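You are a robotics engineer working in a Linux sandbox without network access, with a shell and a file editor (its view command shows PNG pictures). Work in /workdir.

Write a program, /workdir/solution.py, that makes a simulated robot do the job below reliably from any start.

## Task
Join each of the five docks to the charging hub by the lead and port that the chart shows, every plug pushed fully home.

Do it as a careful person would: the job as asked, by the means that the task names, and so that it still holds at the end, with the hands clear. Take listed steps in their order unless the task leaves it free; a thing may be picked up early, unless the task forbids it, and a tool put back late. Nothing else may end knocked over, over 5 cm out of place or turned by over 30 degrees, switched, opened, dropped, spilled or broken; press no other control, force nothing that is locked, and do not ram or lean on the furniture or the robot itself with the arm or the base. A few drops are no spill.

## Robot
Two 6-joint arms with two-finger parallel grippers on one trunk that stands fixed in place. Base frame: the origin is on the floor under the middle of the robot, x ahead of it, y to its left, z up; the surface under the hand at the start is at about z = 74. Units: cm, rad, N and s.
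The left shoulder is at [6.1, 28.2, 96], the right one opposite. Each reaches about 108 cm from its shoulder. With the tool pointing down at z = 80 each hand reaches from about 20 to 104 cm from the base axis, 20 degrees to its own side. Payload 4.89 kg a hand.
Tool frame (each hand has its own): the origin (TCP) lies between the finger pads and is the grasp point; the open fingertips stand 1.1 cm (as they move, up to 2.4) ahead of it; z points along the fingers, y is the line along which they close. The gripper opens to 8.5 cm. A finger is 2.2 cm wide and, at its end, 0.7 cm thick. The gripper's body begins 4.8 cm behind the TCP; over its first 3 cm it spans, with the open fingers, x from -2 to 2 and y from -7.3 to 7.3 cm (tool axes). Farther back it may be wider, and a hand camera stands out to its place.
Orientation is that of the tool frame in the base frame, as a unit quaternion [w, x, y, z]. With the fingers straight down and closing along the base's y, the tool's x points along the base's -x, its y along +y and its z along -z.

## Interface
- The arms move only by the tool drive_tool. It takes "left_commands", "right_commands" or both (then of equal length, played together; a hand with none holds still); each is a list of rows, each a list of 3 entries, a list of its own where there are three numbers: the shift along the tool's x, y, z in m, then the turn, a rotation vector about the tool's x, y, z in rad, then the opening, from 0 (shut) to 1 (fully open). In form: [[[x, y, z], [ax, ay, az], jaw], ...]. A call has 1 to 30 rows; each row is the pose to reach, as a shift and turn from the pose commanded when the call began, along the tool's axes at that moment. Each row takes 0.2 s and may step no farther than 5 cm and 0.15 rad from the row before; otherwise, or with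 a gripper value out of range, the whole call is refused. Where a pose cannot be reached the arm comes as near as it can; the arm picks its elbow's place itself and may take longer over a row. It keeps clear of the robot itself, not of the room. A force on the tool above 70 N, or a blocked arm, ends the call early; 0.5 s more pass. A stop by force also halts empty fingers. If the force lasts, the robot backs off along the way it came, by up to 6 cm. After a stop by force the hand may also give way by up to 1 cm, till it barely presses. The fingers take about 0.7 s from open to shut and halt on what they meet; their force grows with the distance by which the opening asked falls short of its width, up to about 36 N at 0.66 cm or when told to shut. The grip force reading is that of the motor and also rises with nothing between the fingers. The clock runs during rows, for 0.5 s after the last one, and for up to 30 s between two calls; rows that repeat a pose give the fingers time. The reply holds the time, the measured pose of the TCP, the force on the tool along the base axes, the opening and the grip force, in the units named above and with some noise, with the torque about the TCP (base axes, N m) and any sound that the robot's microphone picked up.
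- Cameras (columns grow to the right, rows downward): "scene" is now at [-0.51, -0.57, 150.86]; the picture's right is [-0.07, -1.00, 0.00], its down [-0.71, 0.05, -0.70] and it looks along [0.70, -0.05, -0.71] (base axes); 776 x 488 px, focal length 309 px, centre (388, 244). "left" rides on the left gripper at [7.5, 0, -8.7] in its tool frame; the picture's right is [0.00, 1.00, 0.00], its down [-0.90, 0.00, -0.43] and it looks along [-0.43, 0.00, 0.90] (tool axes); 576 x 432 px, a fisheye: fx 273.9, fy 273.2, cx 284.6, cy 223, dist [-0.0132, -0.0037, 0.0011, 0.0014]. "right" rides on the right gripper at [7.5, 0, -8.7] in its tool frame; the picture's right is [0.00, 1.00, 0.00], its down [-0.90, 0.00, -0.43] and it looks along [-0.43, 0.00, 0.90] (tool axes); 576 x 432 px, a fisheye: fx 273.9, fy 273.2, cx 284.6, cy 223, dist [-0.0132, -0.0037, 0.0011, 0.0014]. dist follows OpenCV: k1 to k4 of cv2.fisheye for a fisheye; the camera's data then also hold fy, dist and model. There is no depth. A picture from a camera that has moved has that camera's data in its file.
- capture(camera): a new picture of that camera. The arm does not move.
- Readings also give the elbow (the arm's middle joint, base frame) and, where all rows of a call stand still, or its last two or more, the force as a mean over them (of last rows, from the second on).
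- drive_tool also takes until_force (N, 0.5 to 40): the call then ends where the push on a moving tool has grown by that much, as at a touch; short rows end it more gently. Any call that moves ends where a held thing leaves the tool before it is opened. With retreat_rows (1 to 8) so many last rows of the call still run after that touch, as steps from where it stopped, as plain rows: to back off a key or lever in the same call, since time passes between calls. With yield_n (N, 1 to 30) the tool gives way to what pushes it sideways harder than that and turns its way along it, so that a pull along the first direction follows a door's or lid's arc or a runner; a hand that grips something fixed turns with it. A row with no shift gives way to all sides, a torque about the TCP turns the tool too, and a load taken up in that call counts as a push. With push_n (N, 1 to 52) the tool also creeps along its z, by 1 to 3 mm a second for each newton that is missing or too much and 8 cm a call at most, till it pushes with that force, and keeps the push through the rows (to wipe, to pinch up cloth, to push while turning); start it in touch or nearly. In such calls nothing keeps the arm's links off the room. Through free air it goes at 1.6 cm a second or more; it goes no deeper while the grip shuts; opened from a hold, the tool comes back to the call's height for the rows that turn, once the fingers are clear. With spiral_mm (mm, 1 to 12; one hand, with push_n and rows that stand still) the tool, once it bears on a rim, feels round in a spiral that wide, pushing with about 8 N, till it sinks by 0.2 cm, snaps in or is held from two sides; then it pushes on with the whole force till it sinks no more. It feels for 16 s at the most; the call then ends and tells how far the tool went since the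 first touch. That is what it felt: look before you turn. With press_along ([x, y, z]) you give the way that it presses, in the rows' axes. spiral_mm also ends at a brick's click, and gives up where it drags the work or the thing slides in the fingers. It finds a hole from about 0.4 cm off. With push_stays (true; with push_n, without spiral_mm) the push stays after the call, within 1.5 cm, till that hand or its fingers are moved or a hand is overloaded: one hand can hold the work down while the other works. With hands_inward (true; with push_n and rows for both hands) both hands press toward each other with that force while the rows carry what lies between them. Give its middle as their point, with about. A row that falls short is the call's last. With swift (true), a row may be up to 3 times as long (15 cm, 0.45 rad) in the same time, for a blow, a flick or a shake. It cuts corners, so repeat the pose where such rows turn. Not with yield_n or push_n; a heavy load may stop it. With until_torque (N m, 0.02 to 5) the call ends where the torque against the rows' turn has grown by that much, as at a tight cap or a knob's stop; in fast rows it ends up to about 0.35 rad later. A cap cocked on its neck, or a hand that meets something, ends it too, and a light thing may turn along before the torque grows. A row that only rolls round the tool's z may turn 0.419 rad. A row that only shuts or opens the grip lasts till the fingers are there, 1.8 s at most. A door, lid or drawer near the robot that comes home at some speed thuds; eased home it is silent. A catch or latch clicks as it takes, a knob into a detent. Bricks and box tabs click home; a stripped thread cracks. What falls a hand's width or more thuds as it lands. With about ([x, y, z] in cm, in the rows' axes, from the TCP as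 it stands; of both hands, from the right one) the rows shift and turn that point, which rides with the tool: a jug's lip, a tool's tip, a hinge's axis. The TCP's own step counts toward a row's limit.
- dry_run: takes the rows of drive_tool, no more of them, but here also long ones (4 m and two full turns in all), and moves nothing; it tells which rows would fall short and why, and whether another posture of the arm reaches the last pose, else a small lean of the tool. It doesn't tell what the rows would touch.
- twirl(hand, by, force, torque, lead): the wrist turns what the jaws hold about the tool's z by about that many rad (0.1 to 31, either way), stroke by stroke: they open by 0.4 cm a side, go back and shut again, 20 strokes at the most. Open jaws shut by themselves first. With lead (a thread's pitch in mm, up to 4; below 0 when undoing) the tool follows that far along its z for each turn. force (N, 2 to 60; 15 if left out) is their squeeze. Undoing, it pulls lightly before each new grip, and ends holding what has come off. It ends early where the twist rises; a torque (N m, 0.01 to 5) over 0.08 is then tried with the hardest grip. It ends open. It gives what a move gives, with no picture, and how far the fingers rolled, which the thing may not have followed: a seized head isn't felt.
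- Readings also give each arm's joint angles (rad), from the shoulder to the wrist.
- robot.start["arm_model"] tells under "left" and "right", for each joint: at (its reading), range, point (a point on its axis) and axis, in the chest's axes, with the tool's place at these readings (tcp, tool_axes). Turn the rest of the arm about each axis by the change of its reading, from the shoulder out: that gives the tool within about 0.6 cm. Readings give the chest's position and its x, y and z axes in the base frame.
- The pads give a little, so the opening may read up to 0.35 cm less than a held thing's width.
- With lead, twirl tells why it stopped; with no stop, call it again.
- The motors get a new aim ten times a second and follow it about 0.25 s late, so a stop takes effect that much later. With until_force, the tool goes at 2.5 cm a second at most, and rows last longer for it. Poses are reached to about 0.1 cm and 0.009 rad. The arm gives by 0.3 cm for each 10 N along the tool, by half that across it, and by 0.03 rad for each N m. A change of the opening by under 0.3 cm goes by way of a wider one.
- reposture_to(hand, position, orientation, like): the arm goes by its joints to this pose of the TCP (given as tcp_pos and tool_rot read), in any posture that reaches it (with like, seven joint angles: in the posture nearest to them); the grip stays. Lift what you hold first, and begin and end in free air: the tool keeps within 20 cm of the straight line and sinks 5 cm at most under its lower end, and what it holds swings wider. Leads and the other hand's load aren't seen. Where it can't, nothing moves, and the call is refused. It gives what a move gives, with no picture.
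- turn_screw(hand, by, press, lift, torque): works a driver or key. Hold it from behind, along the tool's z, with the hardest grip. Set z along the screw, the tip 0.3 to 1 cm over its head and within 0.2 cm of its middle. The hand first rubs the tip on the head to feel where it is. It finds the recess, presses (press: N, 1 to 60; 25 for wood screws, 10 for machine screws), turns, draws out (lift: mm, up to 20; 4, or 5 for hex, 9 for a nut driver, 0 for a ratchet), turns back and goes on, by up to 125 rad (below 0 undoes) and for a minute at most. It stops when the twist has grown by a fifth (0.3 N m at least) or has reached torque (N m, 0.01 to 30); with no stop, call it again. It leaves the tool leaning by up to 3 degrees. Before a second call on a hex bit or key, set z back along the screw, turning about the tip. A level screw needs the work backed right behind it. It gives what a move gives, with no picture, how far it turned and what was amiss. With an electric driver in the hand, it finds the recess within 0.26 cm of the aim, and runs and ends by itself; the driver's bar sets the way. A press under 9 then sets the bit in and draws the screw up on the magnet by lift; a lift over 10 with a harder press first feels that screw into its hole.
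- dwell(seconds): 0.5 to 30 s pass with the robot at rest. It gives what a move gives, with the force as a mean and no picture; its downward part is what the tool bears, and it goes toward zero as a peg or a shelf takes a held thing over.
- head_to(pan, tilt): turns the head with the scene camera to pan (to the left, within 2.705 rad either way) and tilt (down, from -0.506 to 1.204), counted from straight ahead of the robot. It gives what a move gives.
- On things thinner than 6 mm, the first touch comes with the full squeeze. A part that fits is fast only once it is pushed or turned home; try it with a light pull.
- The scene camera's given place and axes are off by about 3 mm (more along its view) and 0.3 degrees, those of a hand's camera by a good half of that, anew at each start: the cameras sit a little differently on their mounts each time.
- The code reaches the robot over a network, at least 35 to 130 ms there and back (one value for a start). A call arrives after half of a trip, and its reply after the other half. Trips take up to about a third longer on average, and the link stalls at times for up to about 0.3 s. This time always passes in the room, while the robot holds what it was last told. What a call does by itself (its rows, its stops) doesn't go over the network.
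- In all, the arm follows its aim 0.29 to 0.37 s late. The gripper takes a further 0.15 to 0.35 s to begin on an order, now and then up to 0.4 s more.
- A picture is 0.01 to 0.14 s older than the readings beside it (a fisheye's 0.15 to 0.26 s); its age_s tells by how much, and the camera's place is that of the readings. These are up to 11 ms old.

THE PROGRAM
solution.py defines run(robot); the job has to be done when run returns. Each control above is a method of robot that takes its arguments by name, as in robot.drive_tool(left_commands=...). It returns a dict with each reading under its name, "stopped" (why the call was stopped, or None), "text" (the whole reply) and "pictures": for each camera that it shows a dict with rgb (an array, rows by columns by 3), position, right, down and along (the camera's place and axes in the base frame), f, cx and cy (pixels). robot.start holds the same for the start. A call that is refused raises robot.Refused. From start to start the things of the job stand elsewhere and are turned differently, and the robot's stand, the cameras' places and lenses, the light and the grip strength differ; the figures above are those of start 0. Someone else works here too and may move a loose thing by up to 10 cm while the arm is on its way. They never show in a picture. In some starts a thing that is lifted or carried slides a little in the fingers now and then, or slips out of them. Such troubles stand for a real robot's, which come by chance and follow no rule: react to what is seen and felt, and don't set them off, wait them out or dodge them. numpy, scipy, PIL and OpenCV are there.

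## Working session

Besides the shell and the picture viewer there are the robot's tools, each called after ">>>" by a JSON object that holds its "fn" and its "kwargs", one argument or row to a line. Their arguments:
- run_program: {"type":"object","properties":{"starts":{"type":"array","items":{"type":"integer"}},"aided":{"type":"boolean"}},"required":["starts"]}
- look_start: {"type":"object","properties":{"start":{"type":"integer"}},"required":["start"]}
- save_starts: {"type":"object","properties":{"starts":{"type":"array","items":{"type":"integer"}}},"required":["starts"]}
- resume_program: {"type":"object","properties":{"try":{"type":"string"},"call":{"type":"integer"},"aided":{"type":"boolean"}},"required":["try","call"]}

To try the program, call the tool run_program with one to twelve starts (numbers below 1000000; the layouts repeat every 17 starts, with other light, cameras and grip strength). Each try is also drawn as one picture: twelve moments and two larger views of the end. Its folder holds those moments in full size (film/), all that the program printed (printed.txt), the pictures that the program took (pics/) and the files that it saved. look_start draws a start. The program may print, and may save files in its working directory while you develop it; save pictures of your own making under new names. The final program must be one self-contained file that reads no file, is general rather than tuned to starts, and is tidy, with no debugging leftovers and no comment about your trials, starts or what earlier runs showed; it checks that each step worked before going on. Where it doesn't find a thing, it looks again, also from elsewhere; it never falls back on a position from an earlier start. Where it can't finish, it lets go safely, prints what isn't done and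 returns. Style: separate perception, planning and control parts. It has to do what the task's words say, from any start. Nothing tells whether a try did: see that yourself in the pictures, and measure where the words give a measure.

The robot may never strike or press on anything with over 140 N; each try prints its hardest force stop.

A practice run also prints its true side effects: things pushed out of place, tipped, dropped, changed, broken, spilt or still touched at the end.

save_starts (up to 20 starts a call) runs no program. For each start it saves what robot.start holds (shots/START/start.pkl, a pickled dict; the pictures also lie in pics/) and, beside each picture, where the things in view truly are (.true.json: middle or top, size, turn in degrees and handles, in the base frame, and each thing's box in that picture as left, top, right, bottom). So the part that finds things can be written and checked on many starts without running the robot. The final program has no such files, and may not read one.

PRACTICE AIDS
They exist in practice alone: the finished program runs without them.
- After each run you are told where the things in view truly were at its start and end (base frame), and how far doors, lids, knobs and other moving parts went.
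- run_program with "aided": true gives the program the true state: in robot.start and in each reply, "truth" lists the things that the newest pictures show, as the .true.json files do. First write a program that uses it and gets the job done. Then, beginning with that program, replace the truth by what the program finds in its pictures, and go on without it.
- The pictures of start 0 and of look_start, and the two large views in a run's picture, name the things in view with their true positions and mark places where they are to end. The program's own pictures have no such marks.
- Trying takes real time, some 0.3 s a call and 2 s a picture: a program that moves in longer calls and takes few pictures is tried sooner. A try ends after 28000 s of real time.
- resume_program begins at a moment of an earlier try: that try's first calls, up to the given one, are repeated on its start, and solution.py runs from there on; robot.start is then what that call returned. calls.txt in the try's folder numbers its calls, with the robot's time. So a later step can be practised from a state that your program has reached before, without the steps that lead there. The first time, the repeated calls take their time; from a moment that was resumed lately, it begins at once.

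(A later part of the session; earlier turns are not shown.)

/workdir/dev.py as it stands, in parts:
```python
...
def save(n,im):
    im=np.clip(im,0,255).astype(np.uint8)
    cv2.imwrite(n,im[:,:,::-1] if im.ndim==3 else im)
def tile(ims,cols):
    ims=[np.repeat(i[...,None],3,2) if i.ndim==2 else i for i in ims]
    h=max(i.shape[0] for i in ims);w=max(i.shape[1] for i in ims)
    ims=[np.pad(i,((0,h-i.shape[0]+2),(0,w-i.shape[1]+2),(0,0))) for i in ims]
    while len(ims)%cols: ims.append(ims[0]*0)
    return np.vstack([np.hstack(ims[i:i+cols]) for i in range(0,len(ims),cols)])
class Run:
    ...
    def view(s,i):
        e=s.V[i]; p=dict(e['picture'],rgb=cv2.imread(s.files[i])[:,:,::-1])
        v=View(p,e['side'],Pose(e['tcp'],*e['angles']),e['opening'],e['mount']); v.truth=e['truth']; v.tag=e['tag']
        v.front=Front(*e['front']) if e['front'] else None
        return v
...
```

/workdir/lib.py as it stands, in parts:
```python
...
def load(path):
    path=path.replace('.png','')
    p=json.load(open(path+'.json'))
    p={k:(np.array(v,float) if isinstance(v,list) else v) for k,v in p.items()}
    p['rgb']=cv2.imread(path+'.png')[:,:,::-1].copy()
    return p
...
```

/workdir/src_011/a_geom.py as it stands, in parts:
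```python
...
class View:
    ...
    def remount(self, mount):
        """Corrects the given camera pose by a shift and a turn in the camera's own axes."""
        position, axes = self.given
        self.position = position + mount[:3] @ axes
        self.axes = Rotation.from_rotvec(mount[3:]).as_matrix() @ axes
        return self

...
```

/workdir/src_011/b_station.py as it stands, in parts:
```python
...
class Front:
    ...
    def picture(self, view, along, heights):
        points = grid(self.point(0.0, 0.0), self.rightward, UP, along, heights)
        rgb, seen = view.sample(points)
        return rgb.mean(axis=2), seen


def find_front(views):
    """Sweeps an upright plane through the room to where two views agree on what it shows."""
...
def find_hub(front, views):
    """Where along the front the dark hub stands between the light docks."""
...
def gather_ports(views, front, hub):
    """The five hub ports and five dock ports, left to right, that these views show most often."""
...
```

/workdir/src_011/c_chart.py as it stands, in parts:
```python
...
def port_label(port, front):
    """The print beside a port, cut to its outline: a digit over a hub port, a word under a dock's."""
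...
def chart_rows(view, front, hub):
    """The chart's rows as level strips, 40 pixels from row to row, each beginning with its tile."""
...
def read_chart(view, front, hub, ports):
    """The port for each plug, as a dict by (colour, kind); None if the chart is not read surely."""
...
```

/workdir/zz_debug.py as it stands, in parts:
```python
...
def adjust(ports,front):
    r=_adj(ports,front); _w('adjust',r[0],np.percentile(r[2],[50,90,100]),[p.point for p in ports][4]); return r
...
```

>>> {"fn": "run_program", "kwargs": {
  "starts": [0,3,7,8,9,10],
  "aided": true
}}

```text
start 0: the program ran to its end; ended at 671 s after 417 calls; force stops 0; side effects: none; picture: runs/013_start0/film.png
truly, at the start (base frame, cm): yellow lead middle [61.5, 6.0, 74.2]; yellow wide plug middle [69.6, 15.5, 74.4], turned -59.0 degrees; yellow small plug middle [73.6, 8.6, 74.4], turned -59.0 degrees; blue lead middle [67.0, 28.8, 74.2]; blue wide plug middle [78.2, 34.3, 74.4], turned -82.0 degrees; blue small plug middle [79.1, 26.3, 74.4], turned -82.0 degrees; white lead middle [61.7, -20.5, 74.2]; white wide plug middle [70.3, -11.4, 74.4], turned -62.0 degrees; white small plug middle [74.0, -18.4, 74.4], turned -62.0 degrees; red lead middle [66.4, -5.2, 74.2]; red wide plug middle [77.1, 1.3, 74.4], turned -77.0 degrees; red small plug middle [78.8, -6.5, 74.4], turned -77.0 degrees; green lead middle [63.7, -32.7, 74.2]; green wide plug middle [74.8, -26.8, 74.4], turned -80.0 degrees; green small plug middle [76.0, -34.7, 74.4], turned -80.0 degrees
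truly, at the end (base frame, cm): yellow lead middle [79.7, 17.7, 77.9]; yellow wide plug middle [83.7, 8.6, 78.0], turned -90.0 degrees; yellow small plug middle [83.6, 33.0, 78.0], turned -90.0 degrees; blue lead middle [73.5, 18.2, 76.1]; blue wide plug middle [83.7, 12.2, 78.0], turned -90.0 degrees; blue small plug middle [83.6, 22.5, 78.0], turned -90.0 degrees; white lead middle [72.6, -3.5, 75.9]; white wide plug middle [83.7, 5.0, 78.0], turned -90.0 degrees; white small plug middle [83.6, -12.5, 78.0], turned -90.0 degrees; red lead middle [72.9, -12.4, 75.9]; red wide plug middle [83.7, -2.2, 78.0], turned -90.0 degrees; red small plug middle [83.6, -22.5, 78.0], turned -90.0 degrees; green lead middle [76.3, -15.5, 77.1]; green wide plug middle [83.7, 1.4, 78.0], turned -90.0 degrees; green small plug middle [83.6, -32.5, 78.0], turned -90.0 degrees
seated 10 calls 417 t 670.5 cpu 37

start 3: the program ran to its end; ended at 599 s after 384 calls; force stops 0; side effects: none; picture: runs/013_start3/film.png
truly, at the start (base frame, cm): yellow lead middle [68.8, 19.5, 74.2]; yellow wide plug middle [81.2, 20.7, 74.4], turned -103.0 degrees; yellow small plug middle [79.3, 13.0, 74.4], turned -103.0 degrees; blue lead middle [58.9, 34.1, 74.2]; blue wide plug middle [69.9, 40.1, 74.4], turned -80.0 degrees; blue small plug middle [71.1, 32.2, 74.4], turned -80.0 degrees; white lead middle [59.0, -4.1, 74.3]; white wide plug middle [69.0, 3.5, 74.4], turned -71.0 degrees; white small plug middle [71.4, -4.1, 74.4], turned -71.0 degrees; red lead middle [68.3, -6.4, 74.2]; red wide plug middle [78.3, 1.0, 74.4], turned -72.0 degrees; red small plug middle [80.7, -6.6, 74.4], turned -72.0 degrees; green lead middle [61.3, -24.8, 74.2]; green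 wide plug middle [72.7, -19.6, 74.4], turned -84.0 degrees; green small plug middle [73.4, -27.6, 74.4], turned -84.0 degrees
truly, at the end (base frame, cm): yellow lead middle [76.1, 25.6, 76.5]; yellow wide plug middle [83.7, 13.6, 78.0], turned -90.0 degrees; yellow small plug middle [83.6, 38.0, 78.0], turned -90.0 degrees; blue lead middle [73.4, 24.1, 76.2]; blue wide plug middle [83.7, 17.2, 78.0], turned -90.0 degrees; blue small plug middle [83.6, 27.5, 78.0], turned -90.0 degrees; white lead middle [72.6, 1.1, 76.0]; white wide plug middle [83.7, 10.0, 78.0], turned -90.0 degrees; white small plug middle [83.6, -7.5, 78.0], turned -90.0 degrees; red lead middle [72.9, -7.5, 75.9]; red wide plug middle [83.7, 2.8, 78.0], turned -90.0 degrees; red small plug middle [83.6, -17.5, 78.0], turned -90.0 degrees; green lead middle [76.3, -10.5, 77.2]; green wide plug middle [83.7, 6.4, 78.0], turned -90.0 degrees; green small plug middle [83.6, -27.5, 78.0], turned -90.0 degrees
seated 10 calls 384 t 599.0 cpu 35

start 7: the program ran to its end; ended at 85 s after 52 calls; force stops 0; side effects: none; picture: runs/013_start7/film.png
truly, at the start (base frame, cm): yellow lead middle [57.8, 17.9, 74.2]; yellow wide plug middle [70.3, 18.8, 74.4], turned -104.0 degrees; yellow small plug middle [68.2, 11.1, 74.4], turned -104.0 degrees; blue lead middle [52.3, 30.6, 74.2]; blue wide plug middle [64.5, 33.4, 74.4], turned -96.0 degrees; blue small plug middle [63.6, 25.5, 74.4], turned -96.0 degrees; white lead middle [51.4, -6.3, 74.2]; white wide plug middle [62.2, -0.1, 74.4], turned -79.0 degrees; white small plug middle [63.7, -8.0, 74.4], turned -79.0 degrees; red lead middle [63.4, 3.3, 74.4]; red wide plug middle [75.8, 3.9, 74.4], turned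 -107.0 degrees; red small plug middle [73.3, -3.7, 74.4], turned -107.0 degrees; green lead middle [49.3, -17.3, 74.2]; green wide plug middle [61.8, -16.3, 74.4], turned -104.0 degrees; green small plug middle [59.7, -24.0, 74.4], turned -104.0 degrees
truly, at the end (base frame, cm): yellow lead middle [57.8, 17.9, 74.2]; yellow wide plug middle [70.3, 18.8, 74.4], turned -104.0 degrees; yellow small plug middle [68.2, 11.1, 74.4], turned -104.0 degrees; blue lead middle [52.3, 30.6, 74.2]; blue wide plug middle [64.5, 33.4, 74.4], turned -96.0 degrees; blue small plug middle [63.6, 25.5, 74.4], turned -96.0 degrees; white lead middle [51.4, -6.3, 74.2]; white wide plug middle [62.2, -0.1, 74.4], turned -79.0 degrees; white small plug middle [63.7, -8.0, 74.4], turned -79.0 degrees; red lead middle [63.4, 3.3, 74.4]; red wide plug middle [75.8, 3.9, 74.4], turned -107.0 degrees; red small plug middle [73.3, -3.7, 74.4], turned -107.0 degrees; green lead middle [49.3, -17.3, 74.2]; green wide plug middle [61.8, -16.3, 74.4], turned -104.0 degrees; green small plug middle [59.7, -24.0, 74.4], turned -104.0 degrees
Stopped: not all of the ports were found.
Not done: the wide plug of the blue lead is not home.
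Not done: the small plug of the blue lead is not home.
Not done: the wide plug of the yellow lead is not home.
Not done: the small plug of the yellow lead is not home.
Not done: the wide plug of the white lead is not home.
Not done: the small plug of the white lead is not home.
Not done: the wide plug of the green lead is not home.
Not done: the small plug of the green lead is not home.
Not done: the wide plug of the red lead is not home.
Not done: the small plug of the red lead is not home.
seated 0 calls 52 t 84.8 cpu 3

start 8: the program ran to its end; ended at 778 s after 474 calls; force stops 0; side effects: none; picture: runs/013_start8/film.png
truly, at the start (base frame, cm): yellow lead middle [60.9, 3.5, 74.2]; yellow wide plug middle [73.3, 4.7, 74.4], turned -103.0 degrees; yellow small plug middle [71.4, -3.1, 74.4], turned -103.0 degrees; blue lead middle [59.7, 20.1, 74.2]; blue wide plug middle [72.1, 18.6, 74.4], turned -116.0 degrees; blue small plug middle [68.5, 11.4, 74.4], turned -116.0 degrees; white lead middle [62.0, -16.9, 74.2]; white wide plug middle [74.5, -16.6, 74.4], turned -107.0 degrees; white small plug middle [72.0, -24.2, 74.4], turned -107.0 degrees; red lead middle [67.3, -1.4, 74.3]; red wide plug middle [79.8, 3.3, 74.4], turned -104.0 degrees; red small plug middle [77.7, -4.4, 74.4], turned -104.0 degrees; green lead middle [62.2, -30.5, 74.2]; green wide plug middle [74.7, -30.6, 74.4], turned -109.0 degrees; green small plug middle [72.0, -38.2, 74.4], turned -109.0 degrees
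truly, at the end (base frame, cm): yellow lead middle [74.4, 15.7, 77.4]; yellow wide plug middle [83.7, 3.6, 78.0], turned -90.0 degrees; yellow small plug middle [83.6, 28.0, 78.0], turned -90.0 degrees; blue lead middle [73.5, 12.8, 76.0]; blue wide plug middle [83.7, 7.2, 78.0], turned -90.0 degrees; blue small plug middle [83.6, 17.5, 78.0], turned -90.0 degrees; white lead middle [72.6, -8.8, 76.1]; white wide plug middle [83.7, 0.0, 78.0], turned -90.0 degrees; white small plug middle [83.6, -17.5, 78.0], turned -90.0 degrees; red lead middle [73.3, -19.1, 75.8]; red wide plug middle [83.7, -7.2, 78.0], turned -90.0 degrees; red small plug middle [83.6, -27.5, 78.0], turned -90.0 degrees; green lead middle [76.4, -20.6, 76.9]; green wide plug middle [83.7, -3.6, 78.0], turned -90.0 degrees; green small plug middle [83.6, -37.5, 78.0], turned -90.0 degrees
seated 10 calls 474 t 778.0 cpu 47

start 9: the program ran to its end; ended at 755 s after 455 calls; force stops 0; side effects: none; picture: runs/013_start9/film.png
truly, at the start (base frame, cm): yellow lead middle [55.8, 17.0, 74.2]; yellow wide plug middle [67.4, 21.7, 74.4], turned -87.0 degrees; yellow small plug middle [67.7, 13.7, 74.4], turned -87.0 degrees; blue lead middle [47.6, 30.7, 74.2]; blue wide plug middle [59.7, 33.7, 74.4], turned -95.0 degrees; blue small plug middle [59.0, 25.8, 74.4], turned -95.0 degrees; white lead middle [49.3, -2.3, 74.2]; white wide plug middle [61.2, -1.5, 74.4], turned -103.0 degrees; white small plug middle [60.1, -9.0, 74.4], turned -103.0 degrees; red lead middle [54.9, -1.8, 74.3]; red wide plug middle [66.4, 3.2, 74.4], turned -85.0 degrees; red small plug middle [67.0, -4.8, 74.4], turned -85.0 degrees; green lead middle [58.3, -27.2, 74.2]; green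 wide plug middle [70.6, -24.8, 74.4], turned -98.0 degrees; green small plug middle [69.4, -32.7, 74.4], turned -98.0 degrees
truly, at the end (base frame, cm): yellow lead middle [66.0, 20.6, 76.5]; yellow wide plug middle [73.7, 8.6, 78.0], turned -90.0 degrees; yellow small plug middle [73.6, 33.0, 78.0], turned -90.0 degrees; blue lead middle [63.4, 17.5, 76.0]; blue wide plug middle [73.7, 12.2, 78.0], turned -90.0 degrees; blue small plug middle [73.6, 22.5, 78.0], turned -90.0 degrees; white lead middle [62.6, -4.0, 76.0]; white wide plug middle [73.7, 5.0, 78.0], turned -90.0 degrees; white small plug middle [73.6, -12.5, 78.0], turned -90.0 degrees; red lead middle [63.0, -12.7, 76.2]; red wide plug middle [73.7, -2.2, 78.0], turned -90.0 degrees; red small plug middle [73.5, -22.6, 78.0], turned -85.0 degrees; green lead middle [66.8, -15.5, 76.0]; green wide plug middle [73.7, 1.4, 78.0], turned -90.0 degrees; green small plug middle [73.6, -32.5, 78.0], turned -90.0 degrees
seated 10 calls 455 t 755.3 cpu 43

start 10: the program ran to its end; ended at 53 s after 30 calls; force stops 0; side effects: none; picture: runs/013_start10/film.png
truly, at the start (base frame, cm): yellow lead middle [58.3, 18.5, 74.2]; yellow wide plug middle [69.3, 24.5, 74.4], turned -80.0 degrees; yellow small plug middle [70.5, 16.6, 74.4], turned -80.0 degrees; blue lead middle [58.5, 31.5, 74.2]; blue wide plug middle [68.0, 39.6, 74.4], turned -68.0 degrees; blue small plug middle [70.8, 32.1, 74.4], turned -68.0 degrees; white lead middle [63.9, 1.3, 74.2]; white wide plug middle [75.6, 5.6, 74.4], turned -89.0 degrees; white small plug middle [75.7, -2.4, 74.4], turned -89.0 degrees; red lead middle [57.1, 4.2, 74.3]; red wide plug middle [69.4, 6.9, 74.4], turned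 -96.0 degrees; red small plug middle [68.1, -1.0, 74.4], turned -96.0 degrees; green lead middle [48.7, -19.7, 74.2]; green wide plug middle [61.2, -19.4, 74.4], turned -107.0 degrees; green small plug middle [58.7, -27.0, 74.4], turned -107.0 degrees
truly, at the end (base frame, cm): yellow lead middle [58.3, 18.5, 74.2]; yellow wide plug middle [69.3, 24.5, 74.4], turned -80.0 degrees; yellow small plug middle [70.5, 16.6, 74.4], turned -80.0 degrees; blue lead middle [58.5, 31.5, 74.2]; blue wide plug middle [68.0, 39.6, 74.4], turned -68.0 degrees; blue small plug middle [70.8, 32.1, 74.4], turned -68.0 degrees; white lead middle [63.9, 1.3, 74.2]; white wide plug middle [75.6, 5.6, 74.4], turned -89.0 degrees; white small plug middle [75.7, -2.4, 74.4], turned -89.0 degrees; red lead middle [57.1, 4.2, 74.3]; red wide plug middle [69.4, 6.9, 74.4], turned -96.0 degrees; red small plug middle [68.1, -1.0, 74.4], turned -96.0 degrees; green lead middle [48.7, -19.7, 74.2]; green wide plug middle [61.2, -19.4, 74.4], turned -107.0 degrees; green small plug middle [58.7, -27.0, 74.4], turned -107.0 degrees
Stopped: the chart could not be read.
Not done: the wide plug of the blue lead is not home.
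Not done: the small plug of the blue lead is not home.
Not done: the wide plug of the yellow lead is not home.
Not done: the small plug of the yellow lead is not home.
Not done: the wide plug of the white lead is not home.
Not done: the small plug of the white lead is not home.
Not done: the wide plug of the green lead is not home.
Not done: the small plug of the green lead is not home.
Not done: the wide plug of the red lead is not home.
Not done: the small plug of the red lead is not home.
seated 0 calls 30 t 52.7 cpu 7
```

```bash
cd /workdir; ./lg.sh '013_*'; cut -c1-200 runs/013_start7/log.txt | grep -v look; cat dev.py; cat sh.py
```

```text
== 013_start0 seated 10 calls 417 t 670.5 cpu 37  l:bs l:bw l:ys
  #123 L40 l:yw DRAG3  r:ww l:yw r:rs r:rs
  #278 L81 r:ws DRAG4  r:ws r:gs r:gw
  CHECK 0.05 0.05 0.05 0.05 0.05 0.10 0.10 0.15 0.05 0.10
== 013_start10 seated 0 calls 30 t 52.7 cpu 7 !! work Setback('the chart could not be read')
== 013_start3 seated 10 calls 384 t 599.0 cpu 35  r:rs
  #60 L22 r:ws snap 0.20  l:rw l:bs l:ys l:yw l:bw
  #263 L76 l:ww miss SPIRALsnap 0  r:gs r:gw
  CHECK 0.10 0.05 0 0.10 0 0.05 0.05 0.20 0.05 0.10
== 013_start7 seated 0 calls 52 t 84.8 cpu 3 !! work Setback('not all of the ports were found')
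== 013_start8 seated 10 calls 474 t 778.0 cpu 47  r:rs r:rw l:yw
  #149 L50 l:bs DRAG4  l:bs l:bw l:ys
  #272 L82 r:ww trap3.00 DRAG7 
  #298 L87 r:ws DRAG8  r:gs r:gw r:ws r:ww
  CHECK 0.10 0.05 0.05 0.05 -0.05 0 0.05 0.10 0.05 0.05
== 013_start9 seated 10 calls 455 t 755.3 cpu 43  l:yw l:bs l:ys l:bw r:gs r:gw r:ws
  #252 L76 r:rs DRAG3  r:rs
  #309 L90 l:rw DRAG35 Snag('the fingers did not get down beside the red lead') 
  #326 L95 l:rw DRAG39 
  #348 L100 l:ww DRAG3  l:ww r:rw
  CHECK 0.10 0.05 0.05 0.05 0 0.05 0.05 0.10 0.15 0.05
> work []
 > find_station []
 > measure_ports []
  !! measure_ports Setback('not all of the ports were found')
 !! work Setback('not all of the ports were found')
> finish []
import glob,pickle,numpy as np,cv2
np.set_printoptions(precision=3,suppress=True,linewidth=200)
exec(''.join(open(f).read() for f in sorted(glob.glob('/workdir/src/[a-z]_*.py'))),globals())
def qR(q): return Rotation.from_quat([q[1],q[2],q[3],q[0]]).as_matrix()
def save(n,im):
    im=np.clip(im,0,255).astype(np.uint8)
    cv2.imwrite(n,im[:,:,::-1] if im.ndim==3 else im)
def tile(ims,cols):
    ims=[np.repeat(i[...,None],3,2) if i.ndim==2 else i for i in ims]
    h=max(i.shape[0] for i in ims);w=max(i.shape[1] for i in ims)
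    ims=[np.pad(i,((0,h-i.shape[0]+2),(0,w-i.shape[1]+2),(0,0))) for i in ims]
    while len(ims)%cols: ims.append(ims[0]*0)
    return np.vstack([np.hstack(ims[i:i+cols]) for i in range(0,len(ims),cols)])
class Run:
    def __init__(s,d):
        s.d=glob.glob(f'/workdir/runs/{d}')[0]; s.log=pickle.load(open(s.d+'/log.pkl','rb'))
        s.files=[f for f in sorted(glob.glob(s.d+'/pics/*.png'),key=lambda f:int(f.split('/')[-1].split('_')[0])) if not f.split('/')[-1].startswith('000_')]
        s.V=s.log['views']; s.files=s.files[-len(s.V):]
    def view(s,i):
        e=s.V[i]; p=dict(e['picture'],rgb=cv2.imread(s.files[i])[:,:,::-1])
        v=View(p,e['side'],Pose(e['tcp'],*e['angles']),e['opening'],e['mount']); v.truth=e['truth']; v.tag=e['tag']
        v.front=Front(*e['front']) if e['front'] else None
        return v
    def pic(s,i): v=s.view(i); return LeadPicture(v,v.front)
def topdown(views,z=74.3,xs=(40,90),ys=(-62,62),step=0.2):
    pts=grid(np.array([0,0,z]),np.array([0,-1.,0]),np.array([-1.,0,0]),np.arange(-ys[1],-ys[0],step),np.arange(-xs[1],-xs[0],step))
    out=np.zeros(pts.shape,np.float32); best=np.full(pts.shape[:2],1e9)
    for v in views:
        rgb,seen=v.sample(pts); d=np.linalg.norm(pts-v.position,axis=-1)+1e6*~seen
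        m=(d<best)&seen; out[m]=rgb[m]; best=np.minimum(best,d)
    return 255*(out/255)**0.8
def surveys(r):
    V=r.V; return [i for i in range(len(V)-1) if V[i]['side']=='left' and V[i+1]['side']=='right' and V[i]['tag']=='work']
COL=dict(blue=(60,100,255),yellow=(255,220,0),white=(255,255,255),green=(0,220,0),red=(255,40,40))
def inspections(r):
    V=r.V; I=[i for i in range(len(V)) if V[i]['tag']=='inspect']; return I[::3]
def handled(d):
    import re
    out=[]
    for l in open(glob.glob('/workdir/runs/'+d)[0]+'/log.txt'):
        m=re.search(r'> inspect \[\w+ Plug\((\w+) (\w+) \[(.*?)\] y(\S+)',l)
        if m: out.append(Plug(m.group(1),WIDE if m.group(2)=='wide' else SMALL,np.array(m.group(3).split(),float),float(m.group(4))))
    return out
class Canvas:
    def __init__(s,view,centre,half=12,k=16):
        s.c,s.h,s.k=centre,half,k
        s.im=np.ascontiguousarray(topdown([view],xs=(centre[0]-half,centre[0]+half),ys=(centre[1]-half,centre[1]+half),step=1/k))*0.7
    def px(s,p): return (int((s.c[1]+s.h-p[1])*s.k),int((s.c[0]+s.h-p[0])*s.k))
    def dots(s,pts,col=None,r=1):
        for p in pts:
            z=p[2]-TABLE_Z; c=col or ((0,255,255) if z<0.45 else (0,255,0) if z<0.75 else (255,160,0) if z<1.5 else (255,0,255))
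            cv2.circle(s.im,s.px(p),r,c,-1)
    def poly(s,pts,col): cv2.polylines(s.im,[np.array([s.px(p) for p in pts])],True,col,1)
    def plug(s,p,col): s.poly(p.place([[1.3,p.breadth/2,0],[2.2,0,0],[1.3,-p.breadth/2,0],[-1.3,-p.breadth/2,0],[-1.3,p.breadth/2,0]]),col)
    def grasp(s,pose,o,col):
        for g in (1,-1): s.poly(pose.place([[1.1,g*o/2,2.4],[1.1,g*(o/2+.7),2.4],[-1.1,g*(o/2+.7),2.4],[-1.1,g*o/2,2.4]]),col)
    def text(s,t): cv2.putText(s.im,t,(4,14),0,.45,(255,255,0),1)
import sys
from dev import *
r=Run(sys.argv[1]); cols=int(sys.argv[2]); ims=[]
for a in sys.argv[3:]:
    z=a.endswith('z'); i=int(a.rstrip('z')); im=r.view(i).rgb
    im=255*(im/255)**0.8
    im=cv2.resize(im[110:290,155:415],None,fx=1.77,fy=1.77,interpolation=cv2.INTER_CUBIC) if z else im[:318,58:518]
    im=np.ascontiguousarray(im[::-1,::-1]); cv2.putText(im,str(i),(4,18),0,.6,(255,255,0),2); ims.append(im)
save('v/a.png',tile(ims,cols))
```

```bash
cd /workdir && cat > t8.py <<'E'
import sys
from dev import *
r=Run(sys.argv[1]); print(r.log['front'],r.log['hub'],[(i,v['tag'][:4],v['side'][0]) for i,v in enumerate(r.V[:14])])
V=[r.view(i).remount(np.zeros(6)) for i in range(len(r.V)) if r.V[i]['tag'] in('find_station','measure_ports')]
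front=find_front(V[:2]); hub=find_hub(front,V[:2]); print(front,hub)
ports=gather_ports(V[2:],front,hub)
for p in ports: print(p.kind.name,p.point,len(p.sightings))
ims=[front.picture(v,np.arange(-60,60,0.1),np.arange(9,-1,-0.1))[0] for v in V[:8]]
save('v/a.png',tile([255*(i/255)**0.7 for i in ims],1))
E
python3 t8.py 013_start7
```

```text
(np.float64(80.34999999999985), np.float64(-0.010000000000000273)) -4.0 [(0, 'find', 'l'), (1, 'find', 'r'), (2, 'meas', 'l'), (3, 'meas', 'r'), (4, 'meas', 'l'), (5, 'meas', 'r'), (6, 'meas', 'l'), (7, 'meas', 'l'), (8, 'meas', 'r'), (9, 'meas', 'r'), (10, 'meas', 'l'), (11, 'meas', 'r'), (12, 'meas', 'l'), (13, 'meas', 'r')]
Front(distance=np.float64(80.34999999999985), yaw=np.float64(-0.010000000000000273)) -4.0
small [80.576 22.17  77.427] 8
wide [80.47  11.576 77.508] 10
wide [80.433  7.909 77.526] 14
wide [80.403  4.901 77.542] 16
wide [80.366  1.209 77.566] 16
wide [80.335 -1.914 77.801] 16
small [ 80.23  -12.402  77.875] 15
small [ 80.129 -22.508  77.945] 10
small [ 80.029 -32.546  78.01 ] 7
```

View /workdir/v/a.png

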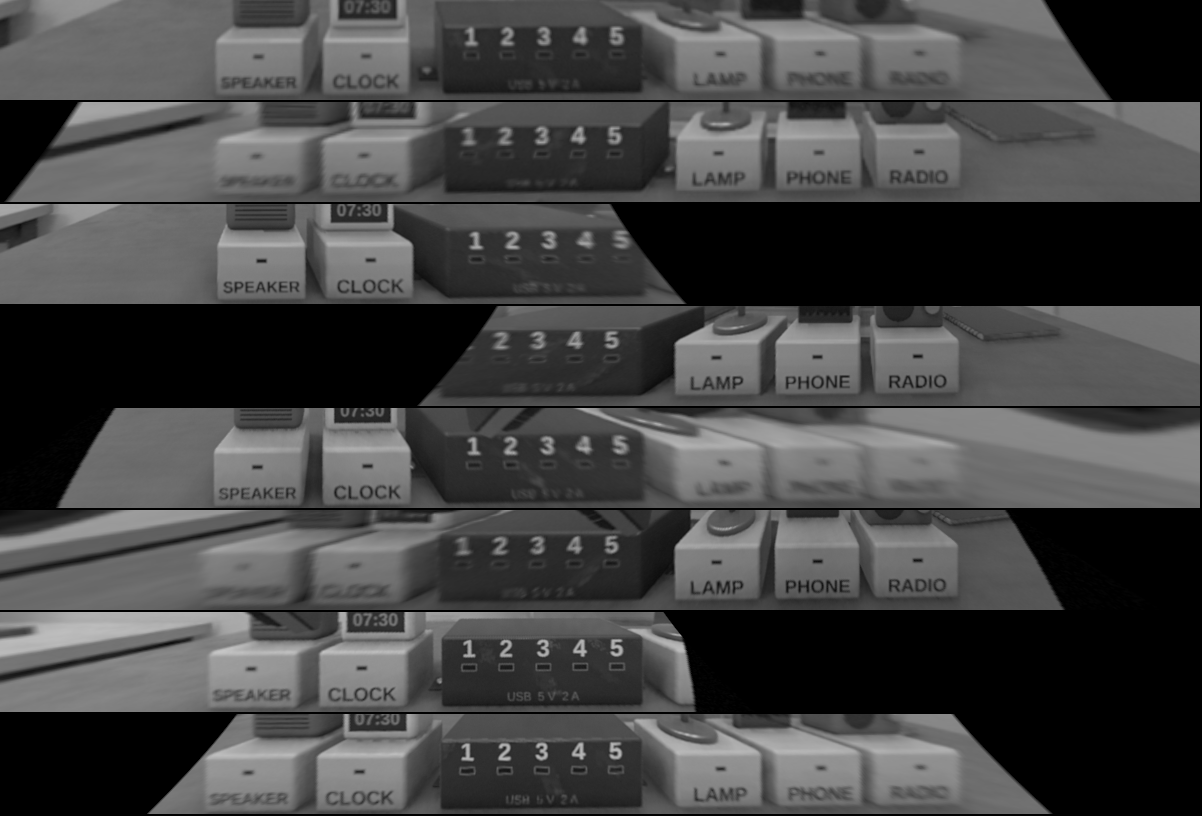

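```bash
cd /workdir && cat > t9.py <<'E'
import sys
from dev import *
import dev
r=Run(sys.argv[1])
V=[r.view(i).remount(np.zeros(6)) for i in range(len(r.V)) if r.V[i]['tag'] in('find_station','measure_ports')]
front=find_front(V[:2]); hub=find_hub(front,V[:2])
ports=gather_ports(V[2:],front,hub); front,m,miss=adjust(ports,front); print(front,hub)
ims=[];oa=dev.assign
def a2(s):
    o=oa(s); print(np.round(s,2).tolist() if o[1]<0.2 else '',o); return o
dev.assign=a2
for i in range(len(r.V)):
    if r.V[i]['tag']=='read_wiring':
        v=r.view(i); st=chart_rows(v,front,hub); print(i,st is not None)
        ims.append(v.rgb[::-1,::-1][100:,:])
        ims.append(np.vstack(st) if st else np.zeros((10,10,3)))
        read_chart(v,front,hub,ports)
ims=ims[:4]+[tile([port_label(p,front) for p in ports],2)]
save('v/a.png',tile(ims,2))
E
python3 t9.py 013_start10
```

```text
Front(distance=np.float64(80.01919875462755), yaw=np.float64(0.0002978979691894383)) -8.5
10 True
 (array([0, 1, 2, 3, 4]), np.float32(1.6245863))
 (array([0, 1, 2, 3, 4]), np.float32(0.33592463))
[[0.8299999833106995, 0.8600000143051147, 0.46000000834465027, 0.44999998807907104, 0.4099999964237213], [0.9100000262260437, 0.41999998688697815, 0.5699999928474426, 0.4099999964237213, 0.4300000071525574], [0.7699999809265137, 0.38999998569488525, 0.8500000238418579, 0.3100000023841858, 0.4000000059604645], [0.8399999737739563, 0.4399999976158142, 0.550000011920929, 0.4300000071525574, 0.800000011920929], [0.8399999737739563, 0.3700000047683716, 0.4399999976158142, 0.4300000071525574, 0.38999998569488525]] (array([1, 0, 2, 4, 3]), np.float32(0.095813274))
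11 True
 (array([0, 1, 2, 3, 4]), np.float32(1.6157799))
 (array([0, 1, 2, 3, 4]), np.float32(0.33980894))
[[0.8299999833106995, 0.8500000238418579, 0.4399999976158142, 0.4399999976158142, 0.4300000071525574], [0.9100000262260437, 0.41999998688697815, 0.5400000214576721, 0.4099999964237213, 0.4300000071525574], [0.7400000095367432, 0.4099999964237213, 0.8399999737739563, 0.30000001192092896, 0.4000000059604645], [0.8399999737739563, 0.4300000071525574, 0.550000011920929, 0.44999998807907104, 0.8199999928474426], [0.8399999737739563, 0.3799999952316284, 0.3799999952316284, 0.41999998688697815, 0.38999998569488525]] (array([1, 0, 2, 4, 3]), np.float32(0.07310104))
12 True
 (array([0, 1, 2, 3, 4]), np.float32(1.5704443))
 (array([0, 1, 2, 3, 4]), np.float32(0.36071825))
[[0.8299999833106995, 0.8700000047683716, 0.46000000834465027, 0.4399999976158142, 0.41999998688697815], [0.8999999761581421, 0.41999998688697815, 0.5699999928474426, 0.4099999964237213, 0.4099999964237213], [0.7900000214576721, 0.41999998688697815, 0.8299999833106995, 0.3400000035762787, 0.38999998569488525], [0.8399999737739563, 0.41999998688697815, 0.5799999833106995, 0.4300000071525574, 0.699999988079071], [0.8399999737739563, 0.3700000047683716, 0.49000000953674316, 0.41999998688697815, 0.38999998569488525]] (array([1, 0, 2, 4, 3]), np.float32(0.07941818))
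13 True
 (array([0, 1, 2, 3, 4]), np.float32(1.5510907))
 (array([0, 1, 2, 3, 4]), np.float32(0.3118992))
[[0.8299999833106995, 0.8700000047683716, 0.4699999988079071, 0.41999998688697815, 0.4399999976158142], [0.8999999761581421, 0.4099999964237213, 0.5699999928474426, 0.41999998688697815, 0.4300000071525574], [0.7599999904632568, 0.41999998688697815, 0.8299999833106995, 0.30000001192092896, 0.4099999964237213], [0.8399999737739563, 0.4099999964237213, 0.550000011920929, 0.4399999976158142, 0.7799999713897705], [0.8299999833106995, 0.3799999952316284, 0.4300000071525574, 0.4300000071525574, 0.38999998569488525]] (array([1, 0, 2, 4, 3]), np.float32(0.07824755))
14 False
```

View /workdir/v/a.png

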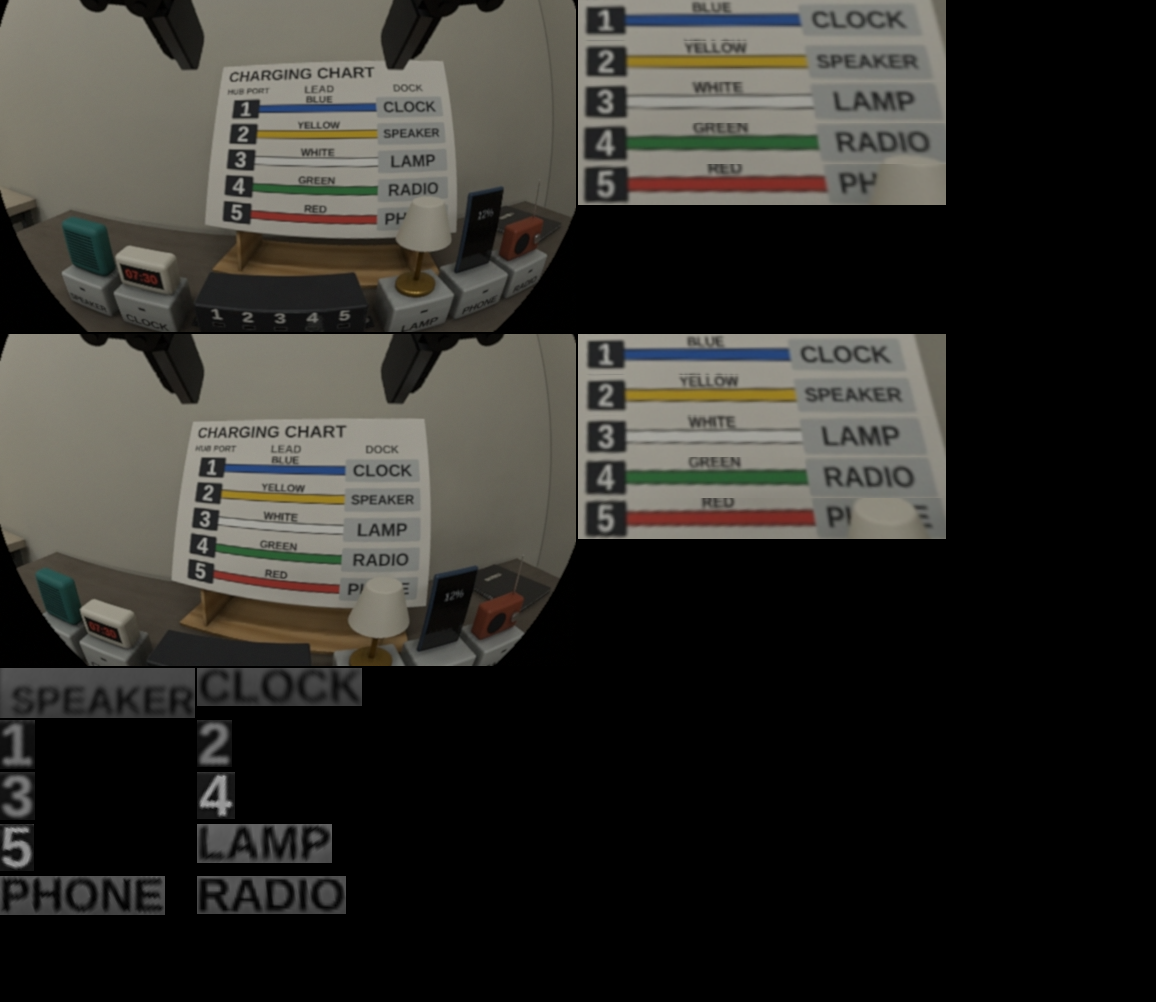

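```bash
cd /workdir && grep -n "CHECK\|> check_all" runs/013_start9/log.txt; awk '/> check_all/{f=1} f' runs/013_start9/log.txt | grep -A3 "red small" | cut -c1-200; python3 - <<'E'
import pickle
L=pickle.load(open('/workdir/runs/013_start9/log.pkl','rb'))
last=None
for i,v in enumerate(L['views']):
    for t in v['truth'] or []:
        if t['name']=='red small plug':
            k=(tuple(t['centre']),t['yaw'],t['tilt'])
            if k!=last: print(i,v['n'],v['tag'],k); last=k
E
```

```text
524: > check_all []
  > is_home [right [red small]]
   #452 look129 right 
   < seat_gap 0.15
  < is_home True
0 2 find_station ((67.0, -4.8, 74.4), -85.0, 90)
79 273 work ((60.9, -5.5, 74.5), -83.0, 88)
85 293 handle ((60.9, -5.4, 74.5), -83.0, 88)
86 297 handle ((72.0, -22.5, 78.1), -90.0, 89)
87 305 is_home ((73.6, -22.5, 78.0), -90.0, 89)
98 347 work ((73.5, -22.6, 78.1), -85.0, 86)
103 369 work ((73.5, -22.7, 78.1), -85.0, 87)
119 425 handle ((73.5, -22.6, 78.1), -85.0, 88)
120 433 is_home ((73.5, -22.6, 78.0), -85.0, 89)
```

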